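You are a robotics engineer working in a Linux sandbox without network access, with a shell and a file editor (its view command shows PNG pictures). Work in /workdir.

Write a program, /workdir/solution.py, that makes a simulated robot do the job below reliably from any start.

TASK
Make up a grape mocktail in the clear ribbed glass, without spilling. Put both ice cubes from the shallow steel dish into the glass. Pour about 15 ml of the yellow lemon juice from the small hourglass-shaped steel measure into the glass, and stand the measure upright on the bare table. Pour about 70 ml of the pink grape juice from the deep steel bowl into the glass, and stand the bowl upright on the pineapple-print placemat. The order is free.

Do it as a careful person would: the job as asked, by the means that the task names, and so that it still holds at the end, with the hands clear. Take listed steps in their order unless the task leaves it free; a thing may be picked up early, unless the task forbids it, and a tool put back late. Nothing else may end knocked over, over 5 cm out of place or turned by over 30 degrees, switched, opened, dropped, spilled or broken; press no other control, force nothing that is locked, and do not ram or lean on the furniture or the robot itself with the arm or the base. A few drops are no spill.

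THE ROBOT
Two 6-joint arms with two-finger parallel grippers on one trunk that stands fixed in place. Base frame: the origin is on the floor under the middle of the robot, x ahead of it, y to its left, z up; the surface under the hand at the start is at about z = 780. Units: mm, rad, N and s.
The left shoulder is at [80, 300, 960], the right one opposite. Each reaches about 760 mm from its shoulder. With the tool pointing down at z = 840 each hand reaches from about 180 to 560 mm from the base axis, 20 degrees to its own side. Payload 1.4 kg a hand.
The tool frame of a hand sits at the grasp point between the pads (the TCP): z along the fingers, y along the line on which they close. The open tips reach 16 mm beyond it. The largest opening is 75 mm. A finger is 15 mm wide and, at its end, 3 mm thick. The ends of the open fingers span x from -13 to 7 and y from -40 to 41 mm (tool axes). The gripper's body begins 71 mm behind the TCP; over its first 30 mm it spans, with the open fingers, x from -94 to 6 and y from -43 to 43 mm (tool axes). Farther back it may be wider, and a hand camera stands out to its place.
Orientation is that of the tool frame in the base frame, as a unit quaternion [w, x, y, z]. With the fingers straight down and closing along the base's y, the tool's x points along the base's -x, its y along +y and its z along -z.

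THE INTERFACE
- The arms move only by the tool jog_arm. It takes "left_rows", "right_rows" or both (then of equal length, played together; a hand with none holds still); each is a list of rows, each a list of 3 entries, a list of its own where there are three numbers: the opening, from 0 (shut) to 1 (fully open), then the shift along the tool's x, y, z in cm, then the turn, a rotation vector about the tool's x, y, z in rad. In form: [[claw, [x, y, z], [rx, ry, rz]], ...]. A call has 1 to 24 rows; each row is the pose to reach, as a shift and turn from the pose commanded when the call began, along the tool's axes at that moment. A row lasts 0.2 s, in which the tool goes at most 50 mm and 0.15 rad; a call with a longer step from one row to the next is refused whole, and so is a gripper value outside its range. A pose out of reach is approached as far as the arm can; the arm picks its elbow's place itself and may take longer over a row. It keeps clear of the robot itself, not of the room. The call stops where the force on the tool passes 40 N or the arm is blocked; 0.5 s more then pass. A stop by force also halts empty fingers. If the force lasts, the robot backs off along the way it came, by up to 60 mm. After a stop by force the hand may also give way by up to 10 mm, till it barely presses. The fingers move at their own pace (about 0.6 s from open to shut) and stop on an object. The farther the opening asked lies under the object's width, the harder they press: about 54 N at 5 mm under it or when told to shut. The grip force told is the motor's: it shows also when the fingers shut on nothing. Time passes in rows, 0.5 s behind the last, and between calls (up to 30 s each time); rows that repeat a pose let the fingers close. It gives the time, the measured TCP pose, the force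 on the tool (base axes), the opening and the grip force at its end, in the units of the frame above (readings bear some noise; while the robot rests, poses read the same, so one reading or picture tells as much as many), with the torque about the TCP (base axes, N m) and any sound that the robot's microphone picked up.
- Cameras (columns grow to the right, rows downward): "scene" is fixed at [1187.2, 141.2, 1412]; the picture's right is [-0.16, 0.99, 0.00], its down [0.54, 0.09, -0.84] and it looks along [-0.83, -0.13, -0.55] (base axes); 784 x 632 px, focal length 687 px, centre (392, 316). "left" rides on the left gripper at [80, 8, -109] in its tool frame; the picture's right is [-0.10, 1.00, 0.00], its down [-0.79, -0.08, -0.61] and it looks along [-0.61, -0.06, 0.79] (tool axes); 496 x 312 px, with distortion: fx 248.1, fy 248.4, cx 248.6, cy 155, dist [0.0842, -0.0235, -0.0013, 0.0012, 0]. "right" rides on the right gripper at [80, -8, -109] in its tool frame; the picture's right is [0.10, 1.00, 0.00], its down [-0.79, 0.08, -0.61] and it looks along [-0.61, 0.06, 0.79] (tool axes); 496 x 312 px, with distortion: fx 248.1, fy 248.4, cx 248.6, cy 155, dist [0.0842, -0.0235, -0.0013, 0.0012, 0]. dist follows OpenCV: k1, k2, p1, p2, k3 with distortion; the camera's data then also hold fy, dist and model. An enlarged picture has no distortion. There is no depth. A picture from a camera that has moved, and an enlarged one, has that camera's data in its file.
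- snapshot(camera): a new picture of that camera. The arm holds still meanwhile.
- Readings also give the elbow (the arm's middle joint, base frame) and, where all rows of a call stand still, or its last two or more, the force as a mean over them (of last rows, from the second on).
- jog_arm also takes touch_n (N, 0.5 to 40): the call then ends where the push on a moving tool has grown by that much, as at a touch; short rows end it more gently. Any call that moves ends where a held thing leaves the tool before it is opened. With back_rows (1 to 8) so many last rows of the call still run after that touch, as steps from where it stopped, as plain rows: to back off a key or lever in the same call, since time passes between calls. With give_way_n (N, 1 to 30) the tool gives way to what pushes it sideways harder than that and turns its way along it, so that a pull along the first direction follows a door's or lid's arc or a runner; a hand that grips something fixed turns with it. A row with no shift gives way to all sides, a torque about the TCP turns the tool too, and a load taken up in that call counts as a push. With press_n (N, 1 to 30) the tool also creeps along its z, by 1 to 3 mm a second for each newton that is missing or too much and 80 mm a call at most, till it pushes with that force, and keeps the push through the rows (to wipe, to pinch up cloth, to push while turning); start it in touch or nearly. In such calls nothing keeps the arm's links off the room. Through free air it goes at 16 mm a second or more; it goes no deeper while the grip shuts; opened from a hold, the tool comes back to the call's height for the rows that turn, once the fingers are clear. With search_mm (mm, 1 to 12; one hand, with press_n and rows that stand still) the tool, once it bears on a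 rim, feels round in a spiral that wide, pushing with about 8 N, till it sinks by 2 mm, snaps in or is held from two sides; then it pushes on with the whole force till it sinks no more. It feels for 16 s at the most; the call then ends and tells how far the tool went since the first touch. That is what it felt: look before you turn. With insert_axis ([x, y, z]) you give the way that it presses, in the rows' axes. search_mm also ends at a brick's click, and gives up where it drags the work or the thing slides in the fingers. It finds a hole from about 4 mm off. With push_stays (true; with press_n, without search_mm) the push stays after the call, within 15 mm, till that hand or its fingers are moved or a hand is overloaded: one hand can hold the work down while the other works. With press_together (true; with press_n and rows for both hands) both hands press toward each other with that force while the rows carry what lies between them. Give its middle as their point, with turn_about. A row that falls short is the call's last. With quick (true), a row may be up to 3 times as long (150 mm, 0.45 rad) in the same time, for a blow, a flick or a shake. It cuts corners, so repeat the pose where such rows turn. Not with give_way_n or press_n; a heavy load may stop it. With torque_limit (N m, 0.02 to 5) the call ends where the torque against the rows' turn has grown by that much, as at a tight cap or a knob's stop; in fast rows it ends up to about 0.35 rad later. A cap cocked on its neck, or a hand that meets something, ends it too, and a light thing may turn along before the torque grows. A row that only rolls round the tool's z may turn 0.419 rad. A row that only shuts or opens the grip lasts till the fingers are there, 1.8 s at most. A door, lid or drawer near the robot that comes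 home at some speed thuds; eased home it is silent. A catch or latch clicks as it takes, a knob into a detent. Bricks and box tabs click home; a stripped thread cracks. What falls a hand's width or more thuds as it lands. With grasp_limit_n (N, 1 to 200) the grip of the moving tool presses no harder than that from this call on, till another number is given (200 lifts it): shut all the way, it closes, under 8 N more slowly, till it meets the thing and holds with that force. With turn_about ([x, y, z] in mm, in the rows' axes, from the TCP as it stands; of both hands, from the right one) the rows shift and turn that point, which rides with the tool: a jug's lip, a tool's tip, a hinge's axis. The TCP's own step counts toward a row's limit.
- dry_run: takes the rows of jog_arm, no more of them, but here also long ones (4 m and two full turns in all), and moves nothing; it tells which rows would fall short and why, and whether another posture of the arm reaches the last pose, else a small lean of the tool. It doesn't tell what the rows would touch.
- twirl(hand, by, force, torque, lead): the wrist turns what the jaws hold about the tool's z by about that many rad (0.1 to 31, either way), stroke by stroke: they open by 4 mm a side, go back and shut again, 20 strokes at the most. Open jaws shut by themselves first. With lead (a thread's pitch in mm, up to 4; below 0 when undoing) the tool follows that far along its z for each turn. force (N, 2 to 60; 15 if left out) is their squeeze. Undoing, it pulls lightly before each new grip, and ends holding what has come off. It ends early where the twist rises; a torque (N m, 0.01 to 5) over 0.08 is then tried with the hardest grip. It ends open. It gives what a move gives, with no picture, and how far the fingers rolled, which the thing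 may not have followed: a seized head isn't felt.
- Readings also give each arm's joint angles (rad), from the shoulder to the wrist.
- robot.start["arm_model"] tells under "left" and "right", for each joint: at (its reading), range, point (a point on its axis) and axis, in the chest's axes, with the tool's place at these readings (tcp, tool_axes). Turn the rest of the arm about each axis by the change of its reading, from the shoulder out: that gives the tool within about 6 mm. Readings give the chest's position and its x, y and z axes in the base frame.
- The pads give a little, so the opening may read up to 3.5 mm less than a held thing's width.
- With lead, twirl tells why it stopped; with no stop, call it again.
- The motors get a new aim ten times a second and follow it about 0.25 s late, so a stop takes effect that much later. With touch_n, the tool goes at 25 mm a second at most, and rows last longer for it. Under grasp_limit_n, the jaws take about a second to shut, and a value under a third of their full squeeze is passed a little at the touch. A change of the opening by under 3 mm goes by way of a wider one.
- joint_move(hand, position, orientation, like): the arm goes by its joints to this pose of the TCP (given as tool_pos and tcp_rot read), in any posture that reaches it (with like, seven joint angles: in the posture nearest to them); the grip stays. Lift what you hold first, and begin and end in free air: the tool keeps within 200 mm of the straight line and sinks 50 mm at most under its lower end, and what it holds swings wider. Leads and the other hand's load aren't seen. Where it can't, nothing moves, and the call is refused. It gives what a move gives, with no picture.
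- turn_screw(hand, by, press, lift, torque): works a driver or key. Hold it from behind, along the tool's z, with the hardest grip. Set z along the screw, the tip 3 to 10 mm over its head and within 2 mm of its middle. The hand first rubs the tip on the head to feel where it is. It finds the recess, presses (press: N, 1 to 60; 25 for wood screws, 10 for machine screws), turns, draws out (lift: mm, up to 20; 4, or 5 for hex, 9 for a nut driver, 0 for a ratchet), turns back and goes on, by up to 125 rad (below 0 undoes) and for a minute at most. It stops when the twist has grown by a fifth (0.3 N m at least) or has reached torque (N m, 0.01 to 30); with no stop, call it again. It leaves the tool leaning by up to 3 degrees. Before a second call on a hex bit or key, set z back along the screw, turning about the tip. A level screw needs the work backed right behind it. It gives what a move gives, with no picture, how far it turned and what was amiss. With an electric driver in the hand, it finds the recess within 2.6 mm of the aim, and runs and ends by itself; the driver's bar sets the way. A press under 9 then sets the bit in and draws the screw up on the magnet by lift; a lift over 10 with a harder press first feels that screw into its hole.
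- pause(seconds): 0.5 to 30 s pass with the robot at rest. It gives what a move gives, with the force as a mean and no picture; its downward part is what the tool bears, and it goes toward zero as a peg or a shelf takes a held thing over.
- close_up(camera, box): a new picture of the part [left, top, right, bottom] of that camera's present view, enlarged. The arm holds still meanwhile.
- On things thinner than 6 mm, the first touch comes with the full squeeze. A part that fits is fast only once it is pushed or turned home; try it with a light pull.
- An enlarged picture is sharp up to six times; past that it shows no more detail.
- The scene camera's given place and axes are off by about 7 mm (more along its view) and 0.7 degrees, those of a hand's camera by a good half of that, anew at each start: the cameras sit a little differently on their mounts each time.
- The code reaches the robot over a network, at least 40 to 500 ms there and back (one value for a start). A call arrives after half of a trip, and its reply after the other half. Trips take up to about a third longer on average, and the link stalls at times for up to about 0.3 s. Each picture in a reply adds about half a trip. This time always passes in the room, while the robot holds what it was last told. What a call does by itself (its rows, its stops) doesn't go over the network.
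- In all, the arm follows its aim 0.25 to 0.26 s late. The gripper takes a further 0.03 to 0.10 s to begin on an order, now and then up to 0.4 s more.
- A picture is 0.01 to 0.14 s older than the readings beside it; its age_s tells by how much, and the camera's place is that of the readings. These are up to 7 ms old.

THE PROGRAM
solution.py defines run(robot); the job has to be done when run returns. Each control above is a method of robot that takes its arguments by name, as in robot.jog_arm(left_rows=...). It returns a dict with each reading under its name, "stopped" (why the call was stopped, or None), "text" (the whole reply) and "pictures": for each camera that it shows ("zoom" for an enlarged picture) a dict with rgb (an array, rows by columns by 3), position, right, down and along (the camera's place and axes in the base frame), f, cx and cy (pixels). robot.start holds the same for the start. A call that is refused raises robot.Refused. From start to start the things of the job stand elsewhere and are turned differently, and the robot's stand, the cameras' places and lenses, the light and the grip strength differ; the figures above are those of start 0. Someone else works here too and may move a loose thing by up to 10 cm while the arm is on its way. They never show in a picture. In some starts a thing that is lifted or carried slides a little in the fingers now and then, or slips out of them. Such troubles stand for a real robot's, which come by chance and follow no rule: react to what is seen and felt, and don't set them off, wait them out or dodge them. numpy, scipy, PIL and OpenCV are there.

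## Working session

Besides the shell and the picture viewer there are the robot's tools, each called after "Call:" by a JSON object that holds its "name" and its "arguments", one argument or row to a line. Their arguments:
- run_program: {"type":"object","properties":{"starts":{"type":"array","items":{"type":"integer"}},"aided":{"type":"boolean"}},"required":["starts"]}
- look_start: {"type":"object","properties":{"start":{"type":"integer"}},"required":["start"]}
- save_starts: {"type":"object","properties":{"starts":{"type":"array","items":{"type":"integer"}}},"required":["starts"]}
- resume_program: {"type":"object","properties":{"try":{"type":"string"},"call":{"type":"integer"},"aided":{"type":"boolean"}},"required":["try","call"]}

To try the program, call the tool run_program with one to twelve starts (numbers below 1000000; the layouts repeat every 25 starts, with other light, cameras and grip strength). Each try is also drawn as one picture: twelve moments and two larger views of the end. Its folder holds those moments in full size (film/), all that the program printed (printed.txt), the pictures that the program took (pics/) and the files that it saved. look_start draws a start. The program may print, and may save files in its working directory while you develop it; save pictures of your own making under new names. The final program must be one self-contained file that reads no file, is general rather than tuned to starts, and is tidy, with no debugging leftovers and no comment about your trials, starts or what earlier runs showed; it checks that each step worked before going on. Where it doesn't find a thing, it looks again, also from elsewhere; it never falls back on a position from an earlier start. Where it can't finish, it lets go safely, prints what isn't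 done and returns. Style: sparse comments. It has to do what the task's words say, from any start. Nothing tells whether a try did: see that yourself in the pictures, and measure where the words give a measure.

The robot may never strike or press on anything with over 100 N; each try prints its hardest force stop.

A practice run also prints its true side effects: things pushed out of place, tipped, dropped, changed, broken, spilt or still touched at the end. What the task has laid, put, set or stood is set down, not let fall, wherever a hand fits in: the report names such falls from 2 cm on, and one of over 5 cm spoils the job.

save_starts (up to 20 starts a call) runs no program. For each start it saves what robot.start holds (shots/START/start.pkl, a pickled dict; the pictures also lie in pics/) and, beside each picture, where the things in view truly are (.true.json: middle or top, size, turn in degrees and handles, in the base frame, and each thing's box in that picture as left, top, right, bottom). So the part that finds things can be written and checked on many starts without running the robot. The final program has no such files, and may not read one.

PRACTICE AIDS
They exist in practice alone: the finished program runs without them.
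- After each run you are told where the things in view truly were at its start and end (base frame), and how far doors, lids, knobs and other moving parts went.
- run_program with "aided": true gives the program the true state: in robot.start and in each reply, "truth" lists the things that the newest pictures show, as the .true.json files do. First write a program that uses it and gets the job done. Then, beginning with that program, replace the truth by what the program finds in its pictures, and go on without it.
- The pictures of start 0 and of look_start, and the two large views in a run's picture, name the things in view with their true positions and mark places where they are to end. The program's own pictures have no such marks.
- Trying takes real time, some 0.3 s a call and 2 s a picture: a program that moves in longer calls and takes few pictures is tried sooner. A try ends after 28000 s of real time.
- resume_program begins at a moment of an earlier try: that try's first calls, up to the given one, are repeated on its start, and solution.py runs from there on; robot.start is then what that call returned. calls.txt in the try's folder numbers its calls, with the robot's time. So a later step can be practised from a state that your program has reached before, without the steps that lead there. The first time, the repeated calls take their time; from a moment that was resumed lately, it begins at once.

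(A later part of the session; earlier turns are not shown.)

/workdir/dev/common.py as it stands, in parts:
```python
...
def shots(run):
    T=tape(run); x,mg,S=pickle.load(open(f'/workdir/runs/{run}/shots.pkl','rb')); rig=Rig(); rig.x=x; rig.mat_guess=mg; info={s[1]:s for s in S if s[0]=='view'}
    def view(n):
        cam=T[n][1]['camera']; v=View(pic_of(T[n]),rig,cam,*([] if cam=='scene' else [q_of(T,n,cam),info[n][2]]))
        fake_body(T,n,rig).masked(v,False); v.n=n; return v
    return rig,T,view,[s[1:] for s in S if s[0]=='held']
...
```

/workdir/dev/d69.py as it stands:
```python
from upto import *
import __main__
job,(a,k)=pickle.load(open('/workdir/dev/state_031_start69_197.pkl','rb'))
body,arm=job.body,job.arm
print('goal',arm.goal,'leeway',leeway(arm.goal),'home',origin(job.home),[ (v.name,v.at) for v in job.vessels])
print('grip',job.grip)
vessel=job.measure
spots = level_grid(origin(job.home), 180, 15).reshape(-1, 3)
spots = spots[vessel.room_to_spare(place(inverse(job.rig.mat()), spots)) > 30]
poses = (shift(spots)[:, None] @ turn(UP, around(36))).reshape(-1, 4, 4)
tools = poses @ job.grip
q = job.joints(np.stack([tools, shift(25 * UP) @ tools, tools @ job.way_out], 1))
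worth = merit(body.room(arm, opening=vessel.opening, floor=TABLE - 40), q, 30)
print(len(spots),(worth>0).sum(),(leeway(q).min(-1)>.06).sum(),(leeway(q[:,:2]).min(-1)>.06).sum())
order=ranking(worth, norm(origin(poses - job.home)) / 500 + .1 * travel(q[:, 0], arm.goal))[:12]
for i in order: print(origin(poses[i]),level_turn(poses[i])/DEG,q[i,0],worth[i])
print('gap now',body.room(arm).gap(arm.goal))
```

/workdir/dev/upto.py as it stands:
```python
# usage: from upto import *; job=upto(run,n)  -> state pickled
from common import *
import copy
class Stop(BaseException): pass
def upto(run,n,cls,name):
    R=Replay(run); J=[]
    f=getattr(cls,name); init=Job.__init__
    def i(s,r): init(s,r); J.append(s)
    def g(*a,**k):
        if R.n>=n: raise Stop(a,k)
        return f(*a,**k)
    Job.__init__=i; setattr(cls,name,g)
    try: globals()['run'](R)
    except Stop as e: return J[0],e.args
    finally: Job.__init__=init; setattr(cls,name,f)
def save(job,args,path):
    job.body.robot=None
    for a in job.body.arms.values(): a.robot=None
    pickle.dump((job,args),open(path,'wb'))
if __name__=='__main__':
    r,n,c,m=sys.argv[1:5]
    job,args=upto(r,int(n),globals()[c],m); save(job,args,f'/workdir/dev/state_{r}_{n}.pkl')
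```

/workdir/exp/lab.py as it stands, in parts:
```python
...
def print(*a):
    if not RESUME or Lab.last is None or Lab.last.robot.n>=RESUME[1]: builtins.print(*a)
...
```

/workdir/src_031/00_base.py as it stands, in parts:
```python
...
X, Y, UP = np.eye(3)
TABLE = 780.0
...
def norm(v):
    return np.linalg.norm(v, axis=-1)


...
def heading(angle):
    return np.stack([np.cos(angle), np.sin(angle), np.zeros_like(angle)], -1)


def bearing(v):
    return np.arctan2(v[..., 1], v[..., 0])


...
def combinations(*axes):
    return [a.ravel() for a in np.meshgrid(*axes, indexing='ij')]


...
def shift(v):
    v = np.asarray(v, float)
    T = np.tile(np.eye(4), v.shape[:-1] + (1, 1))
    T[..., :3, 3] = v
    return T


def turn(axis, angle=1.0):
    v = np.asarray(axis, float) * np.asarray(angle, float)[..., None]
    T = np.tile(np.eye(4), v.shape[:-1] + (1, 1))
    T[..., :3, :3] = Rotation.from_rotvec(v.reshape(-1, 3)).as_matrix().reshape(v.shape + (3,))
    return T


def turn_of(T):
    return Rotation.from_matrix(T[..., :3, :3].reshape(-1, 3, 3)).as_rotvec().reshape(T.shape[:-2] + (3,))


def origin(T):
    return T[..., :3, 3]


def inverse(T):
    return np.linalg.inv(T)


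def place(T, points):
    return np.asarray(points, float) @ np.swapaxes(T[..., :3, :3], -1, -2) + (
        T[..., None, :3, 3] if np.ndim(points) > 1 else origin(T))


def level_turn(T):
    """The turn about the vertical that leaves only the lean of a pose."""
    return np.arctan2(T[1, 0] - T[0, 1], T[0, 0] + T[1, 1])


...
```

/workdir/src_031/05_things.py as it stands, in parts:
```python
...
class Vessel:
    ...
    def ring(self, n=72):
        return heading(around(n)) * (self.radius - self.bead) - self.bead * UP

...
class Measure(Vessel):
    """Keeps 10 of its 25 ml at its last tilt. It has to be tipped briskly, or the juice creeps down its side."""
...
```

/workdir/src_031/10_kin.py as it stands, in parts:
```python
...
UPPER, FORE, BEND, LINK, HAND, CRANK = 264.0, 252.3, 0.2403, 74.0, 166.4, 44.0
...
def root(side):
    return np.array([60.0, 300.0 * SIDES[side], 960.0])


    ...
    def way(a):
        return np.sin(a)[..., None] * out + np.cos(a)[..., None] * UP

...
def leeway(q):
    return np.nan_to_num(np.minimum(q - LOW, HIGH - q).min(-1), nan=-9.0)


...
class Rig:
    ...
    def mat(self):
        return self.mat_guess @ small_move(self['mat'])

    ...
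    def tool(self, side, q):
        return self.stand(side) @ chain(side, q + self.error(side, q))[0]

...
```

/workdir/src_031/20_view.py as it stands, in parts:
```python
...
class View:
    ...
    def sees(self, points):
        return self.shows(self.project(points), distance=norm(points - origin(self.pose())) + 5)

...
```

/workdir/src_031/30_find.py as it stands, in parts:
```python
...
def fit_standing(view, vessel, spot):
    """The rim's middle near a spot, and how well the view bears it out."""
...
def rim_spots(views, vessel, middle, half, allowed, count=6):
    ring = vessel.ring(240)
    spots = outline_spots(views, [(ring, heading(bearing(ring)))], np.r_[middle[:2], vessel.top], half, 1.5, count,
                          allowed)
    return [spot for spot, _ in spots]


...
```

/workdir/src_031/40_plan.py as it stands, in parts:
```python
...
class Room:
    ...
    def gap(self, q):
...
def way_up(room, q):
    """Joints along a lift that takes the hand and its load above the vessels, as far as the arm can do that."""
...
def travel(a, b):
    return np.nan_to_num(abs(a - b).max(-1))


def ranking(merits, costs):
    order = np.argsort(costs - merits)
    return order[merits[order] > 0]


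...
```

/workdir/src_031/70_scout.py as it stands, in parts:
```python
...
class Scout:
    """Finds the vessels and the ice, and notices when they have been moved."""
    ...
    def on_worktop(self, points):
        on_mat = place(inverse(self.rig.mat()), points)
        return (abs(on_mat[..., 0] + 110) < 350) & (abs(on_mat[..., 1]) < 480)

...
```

View /workdir/runs/031_start69/film.png

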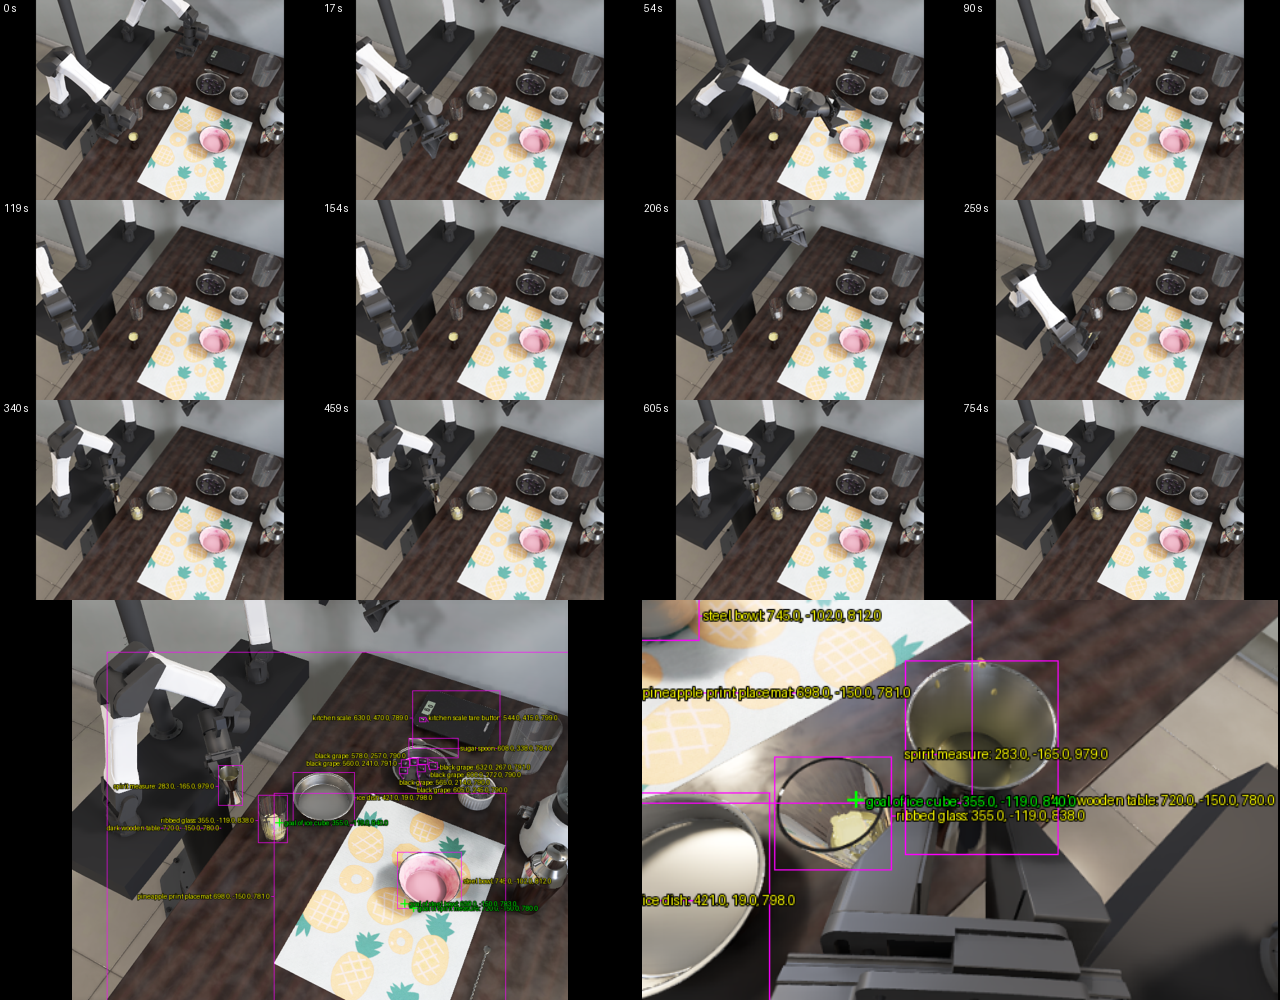

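```bash
cd /workdir/dev && export OMP_NUM_THREADS=1; cat >> d69.py <<'E'
room=body.room(arm,floor=TABLE)
pose=shift(25*UP)@poses[order[0]]@job.grip
down=way_up(body.room(arm),job.joints(pose))[::-1]
print('down0',down[0],leeway(down[0]),room.gap(down[0]),len(down))
grip=job.grip
knuckle, base = place(grip, [-CRANK, 0, -HAND]), root(room.side)
def state(q):
    V = room.rig.tool(room.side, q) @ inverse(grip)
    k = place(V, knuckle) - base
    spin = level_turn(V)
    return np.r_[bearing(k), norm(k[:2]), k[2], spin - bearing(k), turn_of(turn(UP, -spin) @ V)]
def joints(s):
    V = (shift(base + heading(s[:, 0]) * s[:, 1:2] + s[:, 2:3] * UP) @ turn(UP, s[:, 0] + s[:, 3])
         @ turn(s[:, 4:]) @ shift(-knuckle))
    return room.rig.joints(room.side, V @ grip)
a,b=state(arm.goal),state(down[0]); print(a,b)
for spin in np.linspace(-np.pi,np.pi,25):
    r,z=combinations(np.arange(100,600,20),np.arange(0,300,20))
    s=np.zeros((len(r),7)); s[:,0]=.4; s[:,1]=r; s[:,2]=z; s[:,3]=spin
    qq=joints(s); ok=(leeway(qq)>.05); g=room.gap(qq)>10
    print('%.2f'%spin,ok.sum(),(ok&g).sum(), (r[ok&g].min(),r[ok&g].max(),z[ok&g].min(),z[ok&g].max()) if (ok&g).any() else '')
order=ranking(worth, norm(origin(poses - job.home)) / 500 + .1 * travel(q[:, 0], arm.goal))
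ch=[]
for i in order:
    if all(travel(q[i,1],q[j,1])>.35 for j in ch):
        ch.append(i); t=time.time()
        down=way_up(body.room(arm),q[i,1])[::-1]
        p=body.way(arm,down[0],grip)
        print(origin(poses[i]),q[i,1],'%.2f'%worth[i],p is not None,'%.1f s'%(time.time()-t))
        if len(ch)>14: break
E
python d69.py | tail -45
```

```text
[ 389.44 -263.74  868.  ] -100.0 [-0.43  0.77  2.05  0.63 -1.01  1.09] 0.9654976617746399
[ 434.44 -248.74  868.  ] -100.0 [-0.34  0.82  1.92  0.57 -1.04  1.26] 0.9626468345221397
gap now 40.00096752190328
down0 [-0.4   0.45  1.8   1.15 -1.02  1.16] 0.38734469342681477 69.1338114270379 16
[  1.2  275.13  57.9    1.19  -0.01  -0.01   0.  ] [ -0.37 350.87  57.83  -1.37  -0.     0.    -0.  ]
-3.14 0 0 
-2.88 0 0 
-2.62 0 0 
-2.36 0 0 
-2.09 0 0 
-1.83 0 0 
-1.57 257 222 (np.int64(100), np.int64(540), np.int64(0), np.int64(260))
-1.31 132 90 (np.int64(120), np.int64(480), np.int64(0), np.int64(140))
-1.05 65 30 (np.int64(160), np.int64(340), np.int64(0), np.int64(80))
-0.79 33 8 (np.int64(200), np.int64(260), np.int64(0), np.int64(40))
-0.52 25 4 (np.int64(220), np.int64(240), np.int64(0), np.int64(20))
-0.26 17 0 
0.00 16 0 
0.26 16 0 
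0.52 20 2 (np.int64(240), np.int64(240), np.int64(0), np.int64(20))
0.79 30 5 (np.int64(220), np.int64(240), np.int64(0), np.int64(40))
1.05 50 24 (np.int64(180), np.int64(380), np.int64(0), np.int64(60))
1.31 105 85 (np.int64(140), np.int64(460), np.int64(0), np.int64(120))
1.57 215 205 (np.int64(100), np.int64(520), np.int64(0), np.int64(220))
1.83 36 32 (np.int64(100), np.int64(140), np.int64(0), np.int64(260))
2.09 0 0 
2.36 0 0 
2.62 0 0 
2.88 0 0 
3.14 0 0 
[ 419.44 -263.74  868.  ] [-0.4   0.74  1.93  0.72 -1.02  1.16] 0.96 False 1.2 s
[ 419.44 -263.74  868.  ] [-0.41  0.62  2.17  0.33 -1.05  1.47] 0.96 False 1.3 s
[ 449.44 -353.74  868.  ] [ 0.3   0.8   1.8   0.74  1.03 -1.3 ] 0.96 True 0.0 s
[ 359.44 -263.74  868.  ] [-0.44  0.75  1.97  0.96 -0.92  0.81] 0.95 False 1.2 s
[ 389.44 -263.74  868.  ] [-0.45  0.46  2.5  -0.08 -1.04  1.74] 0.95 False 1.4 s
[ 389.44 -398.74  868.  ] [ 0.22  0.61  2.2   0.4   1.05 -1.47] 0.96 True 0.0 s
[ 344.44 -338.74  868.  ] [-0.79  0.58  2.29  0.59 -1.    1.08] 0.97 False 1.4 s
[ 449.44 -158.74  868.  ] [-0.07  0.92  1.56  0.94 -1.02  1.12] 0.95 False 1.1 s
[ 344.44 -398.74  868.  ] [ 0.21  0.75  1.98  0.95  0.92 -0.9 ] 0.95 True 0.0 s
[ 389.44 -368.74  868.  ] [-0.77  0.56  2.28  0.29 -1.05  1.45] 0.96 False 1.4 s
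[ 359.44 -353.74  868.  ] [-0.81  0.41  2.62 -0.12 -1.04  1.71] 0.95 False 1.5 s
[ 449.44 -143.74  868.  ] [-0.04  0.76  1.87  0.44 -1.05  1.51] 0.96 False 1.2 s
[ 389.44 -398.74  868.  ] [-0.82  0.76  1.92  0.83 -0.99  1.03] 0.96 False 1.2 s
[ 434.44 -338.74  868.  ] [ 0.33  0.93  1.58  1.12  0.95 -0.96] 0.70 True 0.0 s
[ 389.44 -398.74  868.  ] [ 0.22  0.5   2.43 -0.03  1.04 -1.82] 0.87 True 0.0 s
```

```bash
cd /workdir && awk '$1<=75' runs/031_start166/log.txt | sed 's/  */ /g' | cut -c1-150 | tail -52; sed -n 1,75p src/30_find.py >/dev/null; grep -n "def rim_spots" -A48 src/30_find.py
```

```text
 27 50 arm right found 7 shots 7
 54 91 arm left found 7 shots 18
 56 100 calibrated chi 13 18
 56 100 search glass
 58 105 elsewhere right True
 59 105 fit glass right 59 [-0.7 -0.4 0. ] 0.82 shown 1.0
 60 108 elsewhere right True
 61 108 fit glass right 61 [-1.2 -0.5 0. ] 0.71 shown 1.0
 61 108 locate glass [ 203.2 -232.3 895. ] [([206.0, -234.0, 838.0], 0)]
 61 108 search ice dish
 63 108 fit ice dish scene 63 [3.2 3.9 0. ] 0.68 shown 0.7
 64 114 elsewhere right True
 65 114 fit ice dish right 65 [2.1 1.2 0. ] 0.79 shown 1.0
 66 118 elsewhere right True
 67 118 fit ice dish right 67 [2.7 3.7 0. ] 0.03 shown 1.0
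 68 120 elsewhere right True
 69 120 fit ice dish right 69 [6.6 4.8 0. ] 0.01 shown 1.0
 70 124 elsewhere right True
 71 127 elsewhere right True
 73 127 fit ice dish right 73 [3.6 3. 0. ] 0.84 shown 0.6
 74 134 elsewhere right True
 75 134 fit ice dish right 75 [0.9 1.2 0. ] 0.79 shown 1.0
 75 134 locate ice dish [ 377.7 -139. 816. ] [([382.0, -141.0, 798.0], 0)]
 75 134 search measure
136:def rim_spots(views, vessel, middle, half, allowed, count=6):
137-    ring = vessel.ring(240)
138-    spots = outline_spots(views, [(ring, heading(bearing(ring)))], np.r_[middle[:2], vessel.top], half, 1.5, count,
139-                          allowed)
140-    return [spot for spot, _ in spots]
141-
142-
143-def holds_grapes(sightings):
144-    """Whether the inside of a dish is speckled and purple rather than smooth and grey."""
145-    speckle, green = [], []
146-    for view, at in sightings:
147-        image, seen = view.flatten(level_grid(np.r_[at[:2], TABLE + 18], 39, 1.5))
148-        tone = np.log(blur(image.mean(-1), 1) + 10)
149-        speckle += [*abs(tone - blur(tone, 5))[seen]]
150-        green += [*(2 * image[..., 1] / (image[..., 0] + image[..., 2] + 1))[seen]]
151-    return bool(green) and np.median(speckle) - .1 > np.median(green) - .97
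152-
153-
154-def looks_like_ice(view, pose):
155-    """Whether a supposed cube has a pale top, and edges on at least three sides."""
156-    trace = Trace(view, cube_contour, pose)
157-    sides = (trace.points @ heading(around(4)).T > CUBE / 2 - 1) * trace.weights[:, None]
158-    strengths = trace.strength(pose, .6) @ sides / np.maximum(sides.sum(0), 1)
159-    top, _ = view.flatten(level_grid(origin(pose), 8, 1))
160-    return np.sort(strengths)[1] > .35 and np.percentile(top.min(-1), 25) > 125
161-
162-
163-def find_cubes(view, middle, half, allowed, count=8):
164-    """Likely cubes whose tops are level with the middle, the likeliest first, as (support, pose)."""
165-    yaws = np.arange(9) * 10 * DEG
166-    side, along = combinations(around(4), np.linspace(-9, 9, 19))
167-    squares = [((CUBE / 2 - .6) * heading(side + yaw) + along[:, None] * heading(side + yaw + np.pi / 2),
168-                heading(side + yaw)) for yaw in yaws]
169-    found = []
170-    for spot, k in outline_spots([view], squares, middle, half, 1.0, count, allowed):
171-        def poses(x):
172-            return shift(spot + x[..., :2] @ [3 * X, 3 * Y]) @ turn(UP, yaws[k] + x[..., 2] * 8 * DEG)
173-
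174-        pose = poses(climb([view], cube_contour, poses, 3, np.geomspace(1.2, .4, 5), 120))
175-        found.append((Trace(view, cube_contour, pose).support(.6), pose))
176-    found.sort(key=lambda cube: -cube[0])
177-    return [cube for i, cube in enumerate(found)
178-            if all(norm(origin(cube[1]) - origin(better[1])) > CUBE - 3 for better in found[:i])]
179-
180-
```

View /workdir/runs/031_start166/film.png

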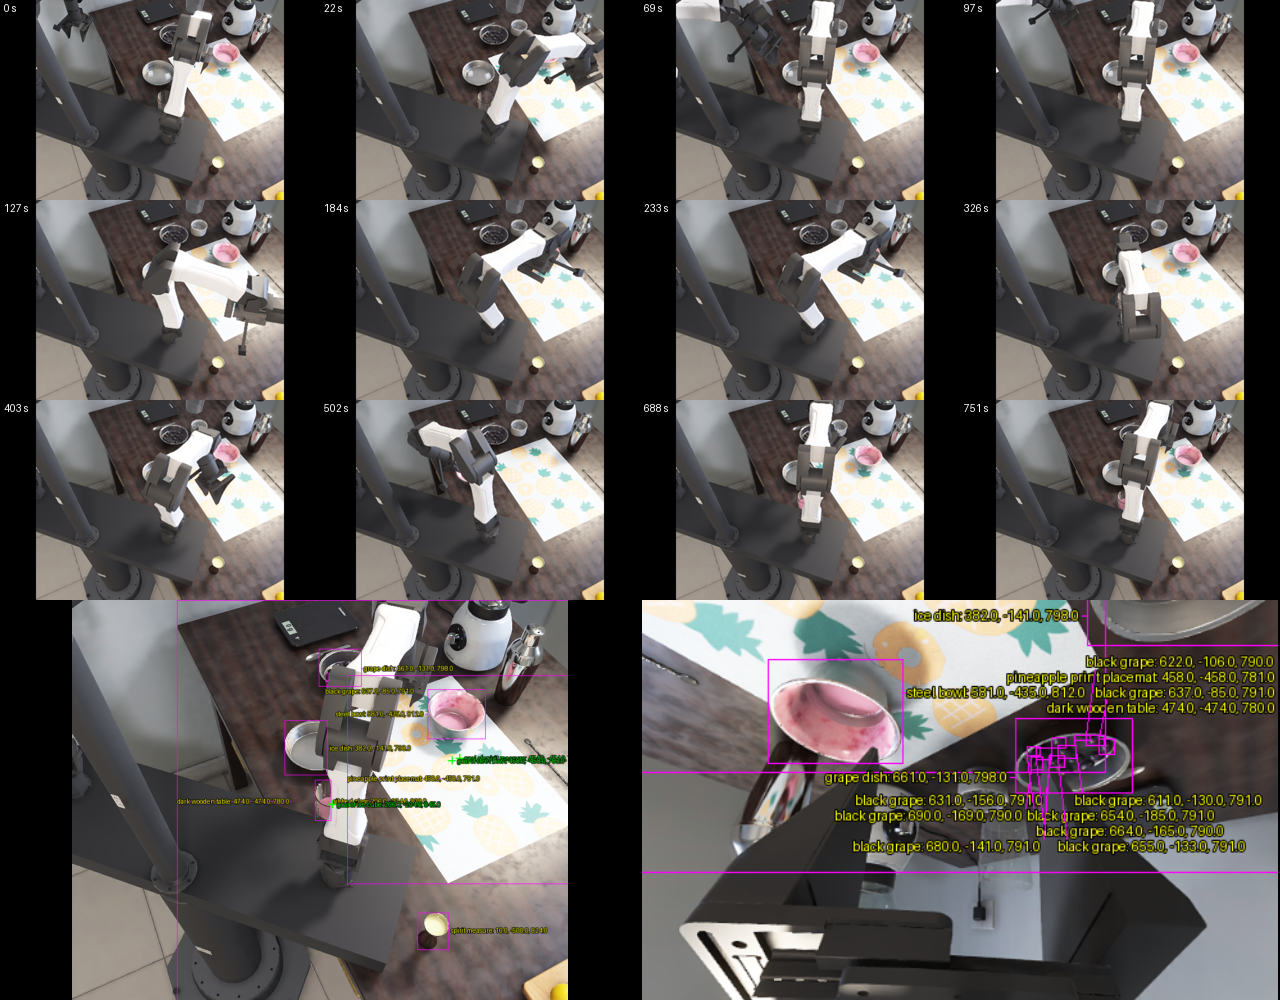

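```bash
cd /workdir && awk '$1>=75 && $1<=135' runs/031_start166/log.txt | sed 's/  */ /g' | cut -c1-120 | head -60; echo; grep -n -i "measure" runs/031_start216/log.txt | sed 's/  */ /g' | cut -c1-110 | head -40
```

```text
 75 134 fit ice dish right 75 [0.9 1.2 0. ] 0.79 shown 1.0
 75 134 locate ice dish [ 377.7 -139. 816. ] [([382.0, -141.0, 798.0], 0)]
 75 134 search measure
 77 134 fit measure scene 77 [-6.3 1. 0. ] 0.07 shown 1.0
 78 140 elsewhere right True
 79 140 fit measure right 79 [0.8 5.6 0. ] 0.11 shown 1.0
 80 142 elsewhere right True
 81 142 fit measure right 81 [-0.5 -7.4 0. ] 0.16 shown 1.0
 82 144 elsewhere right True
 83 144 fit measure right 83 [ 8.5 -1.7 0. ] 0.12 shown 1.0
 84 148 elsewhere right True
 85 151 elsewhere right True
 86 154 elsewhere right True
 86 154 !! search Trouble the measure is not to be seen standing anywhere ['search']
 86 154 search measure
 88 154 fit measure scene 88 [-5.1 1.6 0. ] 0.07 shown 1.0
 89 160 elsewhere right True
 90 160 fit measure right 90 [-13.6 -7. 0. ] 0.20 shown 1.0
 91 160 fit measure right 91 [13.1 -2.6 0. ] 0.20 shown 0.8
 92 164 elsewhere right True
 93 164 fit measure right 93 [-4.5 1.4 0. ] 0.22 shown 1.0
 94 169 elsewhere right True
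 95 172 elsewhere right True
 97 172 fit measure scene 97 [-0.6 -6.7 0. ] 0.14 shown 1.0
 98 177 elsewhere right True
 99 177 fit measure right 99 [ 3.3 -2.2 0. ] 0.11 shown 1.0
 100 177 fit measure right 100 [-7.2 -6.8 0. ] 0.30 shown 1.0
 101 180 elsewhere right True
 102 180 fit measure right 102 [-2.3 -5.1 0. ] 0.21 shown 1.0
 103 184 elsewhere right True
 103 184 !! search Trouble the measure is not to be seen standing anywhere ['search']
 103 184 search measure
 105 184 fit measure scene 105 [-3.8 0.6 0. ] 0.07 shown 1.0
 106 189 elsewhere right True
 107 189 fit measure right 107 [0.8 3.9 0. ] 0.13 shown 1.0
 108 191 elsewhere right True
 109 191 fit measure right 109 [-11.8 1.4 0. ] 0.36 shown 1.0
 110 194 elsewhere right True
 111 194 fit measure right 111 [-1.1 2.4 0. ] 0.18 shown 1.0
 112 197 elsewhere right True
 113 200 elsewhere right True
 114 204 elsewhere right True
 114 204 !! search Trouble the measure is not to be seen standing anywhere ['search']
 114 204 search measure
 116 204 fit measure scene 116 [-3.8 2.5 0. ] 0.07 shown 1.0
 117 209 elsewhere right True
 118 209 fit measure right 118 [-12.2 -5.6 0. ] 0.20 shown 1.0
 119 209 fit measure right 119 [15. -4.6 0. ] 0.27 shown 0.8
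 120 213 elsewhere right True
 121 213 fit measure right 121 [-5.6 1.5 0. ] 0.22 shown 1.0
 122 218 elsewhere right True
 123 221 elsewhere right True
 125 221 fit measure scene 125 [-1.1 -8.7 0. ] 0.14 shown 1.0
 126 226 elsewhere right True
 127 226 fit measure right 127 [ 2.3 -2.4 0. ] 0.09 shown 1.0
 128 226 fit measure right 128 [-5.3 -7.9 0. ] 0.30 shown 1.0
 129 229 elsewhere right True
 130 229 fit measure right 130 [-0.4 -5.4 0. ] 0.19 shown 1.0
 131 233 elsewhere right True
 131 233 !! search Trouble the measure is not to be seen standing anywhere ['search']

17: 61 143 search measure
19: 64 148 fit measure right 64 [-0.7 3.3 0. ] 0.17 shown 1.0
21: 66 151 fit measure right 66 [-9.5 6.2 0. ] 0.30 shown 1.0
22: 67 151 fit measure scene 67 [8.2 1.7 0. ] 0.23 shown 0.6
23: 68 151 fit measure right 68 [-8.4 -4.4 0. ] 0.19 shown 0.9
26: 72 163 fit measure right 72 [-3.9 3.2 0. ] 0.16 shown 1.0
28: 74 166 fit measure right 74 [-9.3 -3.8 0. ] 0.17 shown 1.0
29: 75 166 fit measure scene 75 [ 0.5 -0.2 0. ] 0.33 shown 1.0
31: 77 172 fit measure right 77 [5.5 6.5 0. ] 0.21 shown 1.0
33: 79 176 fit measure right 79 [-7.8 8.7 0. ] 0.12 shown 1.0
35: 81 179 fit measure right 81 [-11.2 6.2 0. ] 0.14 shown 1.0
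37: 84 182 fit measure scene 84 [4.1 0.4 0. ] 0.29 shown 1.0
38: 85 182 fit measure right 85 [-1.4 3.8 0. ] 0.17 shown 1.0
40: 87 189 fit measure right 87 [ 0. -2.7 0. ] 0.04 shown 1.0
42: 89 193 fit measure right 89 [ 2. -0.4 0. ] 0.08 shown 1.0
43: 90 193 fit measure scene 90 [ 6.3 -0.1 0. ] 0.22 shown 1.0
45: 92 197 fit measure right 92 [0.9 4.3 0. ] 0.17 shown 1.0
46: 93 197 fit measure scene 93 [-0.6 -3. 0. ] 0.18 shown 1.0
48: 95 201 fit measure right 95 [-12.4 -1.8 0. ] 0.17 shown 1.0
49: 96 201 fit measure scene 96 [-11.3 -1.1 0. ] 0.18 shown 1.0
51: 98 205 fit measure right 98 [-10.2 -2.3 0. ] 0.21 shown 1.0
53: 101 209 fit measure scene 101 [-4.4 -1.2 0. ] 0.08 shown 1.0
54: 102 209 fit measure right 102 [10. 7.2 0. ] 0.40 shown 1.0
55: 103 209 fit measure scene 103 [-2.3 -5.2 0. ] 0.05 shown 1.0
56: 104 209 fit measure right 104 [-4.9 3.2 0. ] 0.31 shown 1.0
57: 105 209 fit measure scene 105 [14.8 -0. 0. ] 0.17 shown 1.0
59: 107 218 fit measure right 107 [-1.4 5.7 0. ] 0.03 shown 1.0
60: 108 218 fit measure scene 108 [-9.7 -1.4 0. ] 0.26 shown 1.0
62: 110 221 fit measure right 110 [ 5. -3.2 0. ] 0.21 shown 1.0
63: 110 221 !! search Trouble the measure is not to be seen standing anywhere ['search']
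64: 110 221 search measure
66: 113 226 fit measure right 113 [-3.1 -4.6 0. ] 0.18 shown 1.0
68: 115 229 fit measure right 115 [-4.3 2.1 0. ] 0.25 shown 1.0
69: 116 229 fit measure scene 116 [ 4.8 11.3 0. ] 0.37 shown 0.6
70: 117 229 fit measure right 117 [-8.5 1. 0. ] 0.19 shown 1.0
72: 120 235 fit measure scene 120 [ 1.3 -0. 0. ] 0.36 shown 1.0
74: 122 242 fit measure right 122 [-2.3 -1.7 0. ] 0.21 shown 1.0
75: 123 242 fit measure scene 123 [ 6.1 -0.1 0. ] 0.21 shown 1.0
77: 125 247 fit measure right 125 [-1.5 6.6 0. ] 0.07 shown 1.0
79: 128 253 fit measure scene 128 [1.6 3.9 0. ] 0.03 shown 1.0
```

```bash
cd /workdir && export OMP_NUM_THREADS=1; grep -n "def outline_spots" -A32 src/30_find.py; grep -n "def frame" -A14 src/20_view.py; grep -n "def flatten" -A14 src/20_view.py; python dev/v.py 031_start166:76,77,79,81,83,87 031_start216:62,64,66,67,75,84; grep "locate measure" runs/031_start216/log.txt | head -2
```

```text
8:def outline_spots(views, outlines, middle, half, step, count, allowed):
9-    """The places on a level where the edges best fit one of the outlines (points, normals), and which one."""
10-    grid = level_grid(middle, half, step)
11-    field, cover = 0, 0
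12-    for view in views:
13-        pixels = view.project(grid)
14-        edges = sample(view.edges(.5 * step * view.focal[0] / norm(middle - origin(view.pose()))), pixels)
15-        normals = heading(bearing(edges) / 2)[..., :2]
16-        normals = np.dstack([(np.gradient(pixels, axis=axis) * normals).sum(-1) for axis in (1, 0)])
17-        shown = view.shows(pixels)
18-        field, cover = field + doubled(unit(normals + 1e-9)) * (norm(edges) * shown)[..., None], cover + shown
19-    field = np.float32(field / np.sqrt(np.maximum(cover, 1))[..., None])
20-    scores = []
21-    for points, normals in outlines:
22-        reach = int(abs(points).max() / step) + 1
23-        kernel = np.zeros((2 * reach + 1, 2 * reach + 1, 2), np.float32)
24-        np.add.at(kernel, tuple(np.int32(np.round(points[:, 1::-1] / step) + reach).T), doubled(normals))
25-        scores.append(sum(cv2.filter2D(field[..., c], -1, kernel[..., c], borderType=cv2.BORDER_CONSTANT)
26-                          for c in (0, 1)))
27-    score = np.max(scores, 0) * allowed(grid)
28-    tops = np.argwhere((score == maximum_filter(score, reach + 1)) & (score > 0))
29-    tops = sorted(map(tuple, tops), key=lambda top: -score[top])[:count]
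30-    return [(grid[top], np.argmax([s[top] for s in scores])) for top in tops]
31-
32-
33-def cube_contour(eye):
34-    """Like Vessel.rim, from the middle of an ice cube's top; its creases count less than its outline."""
35-    first, a, b, along = combinations(np.arange(3), [-1, 1], [-1, 1], np.linspace(-.7, .7, 6))
36-    axes = np.eye(3)
37-    faces = a[:, None] * axes[(first + 1) % 3], b[:, None] * axes[(first + 2) % 3]
38-    points = (sum(faces) + along[:, None] * axes[first]) * (np.array([CUBE, CUBE, CUBE_HEIGHT]) / 2 - .6)
39-    points -= CUBE_HEIGHT / 2 * UP
40-    facing = sum(((eye - points) * face).sum(-1) > 0 for face in faces)
67:    def frame(self, points, most=4.5):
68-        """A box for an enlarged picture of the points."""
69-        pixels = self.project(points).clip(0, self.size)
70-        low, high = pixels.min(0), pixels.max(0)
71-        extent = self.size * np.clip(((high - low) / self.size).max(), 1 / most, 1)
72-        corner = np.clip((low + high - extent) / 2, 0, self.size - extent)
73-        return [int(v) for v in (*corner, *(corner + extent))]
74-
75-    def colours(self, pixels):
76-        return sample(self.rgb, pixels)
77-
78-    def edges(self, width):
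79-        """Edge strength against the local contrast, as a vector at twice the edge's angle, smeared to a width."""
80-        level = max(round(2 * np.log2(width)), -1)
81-        if not self.edge_maps:
90:    def flatten(self, grid):
91-        pixels = self.project(grid)
92-        return self.colours(pixels), self.shows(pixels)
93-
94-
95-def sample(image, pixels):
96-    rows = np.float32(pixels).reshape(-1, *np.shape(pixels)[-2:])
97-    values = [cv2.remap(image, part, None, cv2.INTER_LINEAR, borderMode=cv2.BORDER_REPLICATE)
98-              for part in np.array_split(rows, len(rows) // 30000 + 1)]
99-    return np.concatenate(values).reshape(np.shape(pixels)[:-1] + image.shape[2:])
100-
101-
102-def level_grid(middle, half, step):
103-    nx, ny = (np.ones(2) * half / step).astype(int)
104-    x, y = np.meshgrid(np.arange(-nx, nx + 1) * step, np.arange(-ny, ny + 1) * step)
 142   278 locate measure [  10.4 -500.   868. ] [([16.0, -500.0, 824.0], 0)]
 220   388 locate measure [   9.9 -499.7  868. ] [([16.0, -500.0, 824.0], 0)]
```

View /workdir/view/a.png

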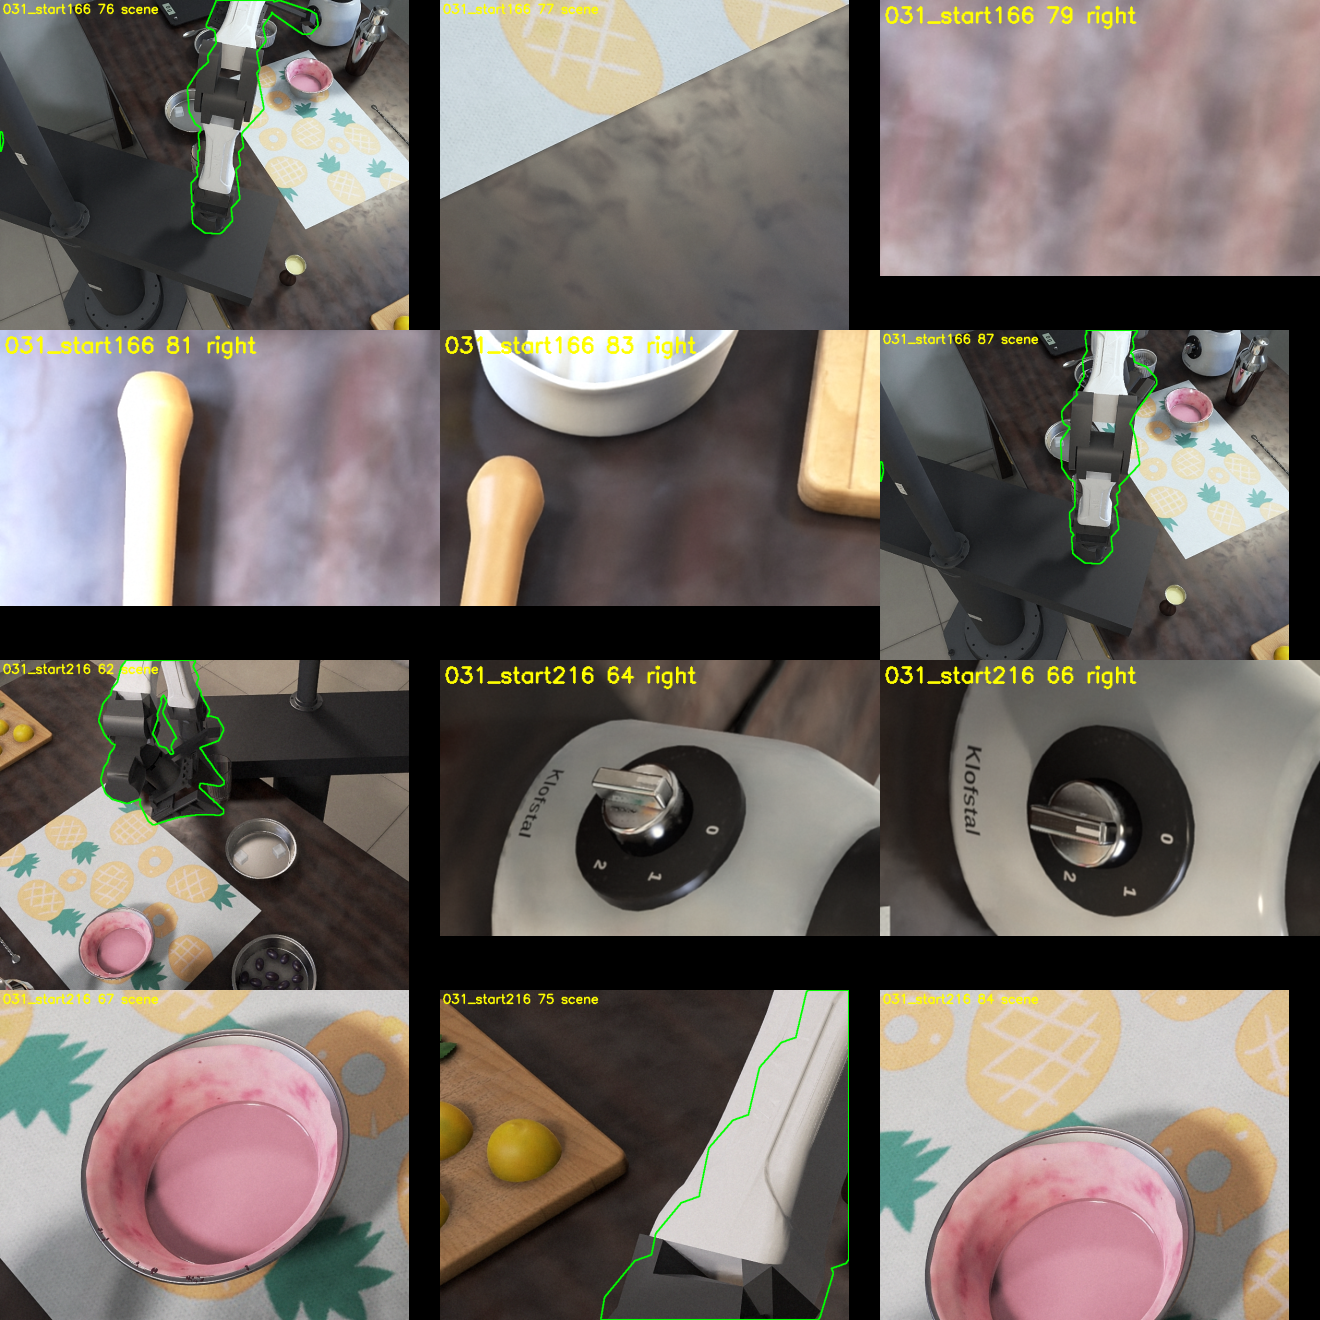

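```bash
cd /workdir/dev && export OMP_NUM_THREADS=1; sed -n 1,66p ../src/20_view.py; sed -n 78,89p ../src/20_view.py; cat > d166.py <<'E'
from common import *
rig,T,view,H=shots('031_start166')
ns=[n for n in range(1,77) if T[n][0]=='snapshot' and T[n][1]['camera']!='scene']+[76]
V=[view(n) for n in ns]; m=Measure(); true=np.array([11,-499,868.])
for v in V:
    print(v.n,v.camera,'%.2f'%v.sees(true+m.ring()).mean(),end=' | ')
sc=Scout.__new__(Scout); sc.rig=rig
mid=place(rig.mat(),[-110,0,0])
print(); print(rim_spots(V,m,mid,580,sc.on_worktop,5))
print(rim_spots(V[-1:],m,mid,580,sc.on_worktop,5))
print(fit_standing(V[-1],m,true), sc.on_worktop(true))
E
python d166.py
```

```text
# Pictures

FAR = 1e4


class View:
    """A picture, placed in the table's frame by the rig."""

    def __init__(self, picture, rig, camera, reading=None, q=None):
        self.rig, self.camera, self.q = rig, camera, q
        self.rgb = np.asarray(picture['rgb'], np.float32)
        self.size = np.array(self.rgb.shape[1::-1])
        self.focal = np.array([picture['f'], picture.get('fy', picture['f'])])
        self.centre = np.array([picture['cx'], picture['cy']]) - .5
        self.dist = np.asarray(picture.get('dist', np.zeros(5)), float)
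        self.read = shift(picture['position'])
        u, _, v = np.linalg.svd(np.column_stack([picture[k] for k in ('right', 'down', 'along')]))
        self.read[:3, :3] = u @ v
        self.free = np.full(self.size[::-1], FAR, np.float32)
        self.edge_maps = {}
        if q is not None:
            self.read = inverse(chain(camera, reading)[0]) @ self.read

    def pose(self, wobble=0.0):
        if self.q is None:
            return self.read @ small_move(self.rig['scene'])
        return self.rig.tool(self.camera, self.q + wobble) @ self.read @ small_move(self.rig[self.camera + 'mount'])

    def project(self, points, pose=None):
        p = place(inverse(self.pose() if pose is None else pose), points)
        x, y = np.moveaxis(p[..., :2] / np.maximum(p[..., 2:], 1e-3), -1, 0).clip(-9, 9)
        k1, k2, p1, p2 = self.dist[:4]
        r = np.minimum(x * x + y * y, 2)
        grow = 1 + k1 * r + k2 * r * r
        return self.centre + self.focal * np.stack([x * grow + 2 * p1 * x * y + p2 * (r + 2 * x * x),
                                                    y * grow + 2 * p2 * x * y + p1 * (r + 2 * y * y)], -1)

    def rays(self, pixels):
        flat = ((np.asarray(pixels, float) - self.centre) / self.focal).reshape(-1, 1, 2)
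        xy = cv2.undistortPoints(flat, np.eye(3), self.dist).reshape(np.shape(pixels))
        return np.concatenate([xy, np.ones_like(xy[..., :1])], -1)

    def on_level(self, rays, z):
        T = self.pose()
        d = rays @ T[:3, :3].T
        return origin(T) + d * ((z - T[2, 3]) / np.minimum(d[..., 2:], -1e-3))

    def cover(self, bodies):
        """Notes how far each pixel sees before it meets one of some convex bodies, each given as points."""
        pose = self.pose()
        ahead = (points[(points - origin(pose)) @ pose[:3, 2] > 15] for points in bodies)
        self.free[:] = FAR
        for distance, points in sorted(((norm(p.mean(0) - origin(pose)), p) for p in ahead if len(p) > 2),
                                       key=lambda body: -body[0]):
            cv2.fillConvexPoly(self.free, cv2.convexHull(np.int32(self.project(points, pose))), distance)
        self.free = cv2.erode(self.free, np.ones((5, 5), np.uint8))
        return self

    def shows(self, pixels, border=2, distance=FAR):
        at = np.int32(np.clip(pixels, 0, self.size - 1))
        inside = ((pixels > border) & (pixels < self.size - 1 - border)).all(-1)
        return inside & (self.free[at[..., 1], at[..., 0]] >= distance)

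    def sees(self, points):
        return self.shows(self.project(points), distance=norm(points - origin(self.pose())) + 5)

    def edges(self, width):
        """Edge strength against the local contrast, as a vector at twice the edge's angle, smeared to a width."""
        level = max(round(2 * np.log2(width)), -1)
        if not self.edge_maps:
            gy, gx = np.gradient(np.sqrt(blur(self.rgb, .8) + 10), axis=(0, 1))
            xx, yy, xy = (gx * gx).sum(-1), (gy * gy).sum(-1), (gx * gy).sum(-1)
            usual = .5 * (xx + yy) + blur(xx + yy, 3) + 4 * np.median(xx + yy) + 1e-3
            self.edge_maps[-1] = np.float32(np.dstack([xx - yy, 2 * xy]) / usual[..., None])
        if level not in self.edge_maps:
            self.edge_maps[level] = blur(self.edge_maps[-1], 2 ** (level / 2)) * (1 + 2 ** level) ** .4
        return self.edge_maps[level]

13 right 0.00 | 16 right 0.00 | 18 right 0.00 | 21 right 0.00 | 23 right 0.00 | 25 right 0.00 | 27 right 0.00 | 33 left 0.00 | 36 left 0.00 | 38 left 0.00 | 40 left 0.00 | 42 left 0.00 | 44 left 0.00 | 46 left 0.00 | 48 left 0.00 | 50 left 0.00 | 52 left 0.00 | 54 left 0.00 | 76 scene 1.00 | 
[array([ 223.68, -827.31,  868.  ]), array([ 180.18, -651.81,  868.  ]), array([ 138.18, -561.81,  868.  ]), array([ 289.68, -498.81,  868.  ]), array([ 142.68, -689.31,  868.  ])]
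[array([  12.18, -497.31,  868.  ]), array([ 457.68, -354.81,  868.  ]), array([ 849.18, -378.81,  868.  ]), array([ 339.18, -474.81,  868.  ]), array([ 288.18, -663.81,  868.  ])]
(array([  11.97, -497.92,  868.  ]), np.float64(0.8975636452833073)) True
```

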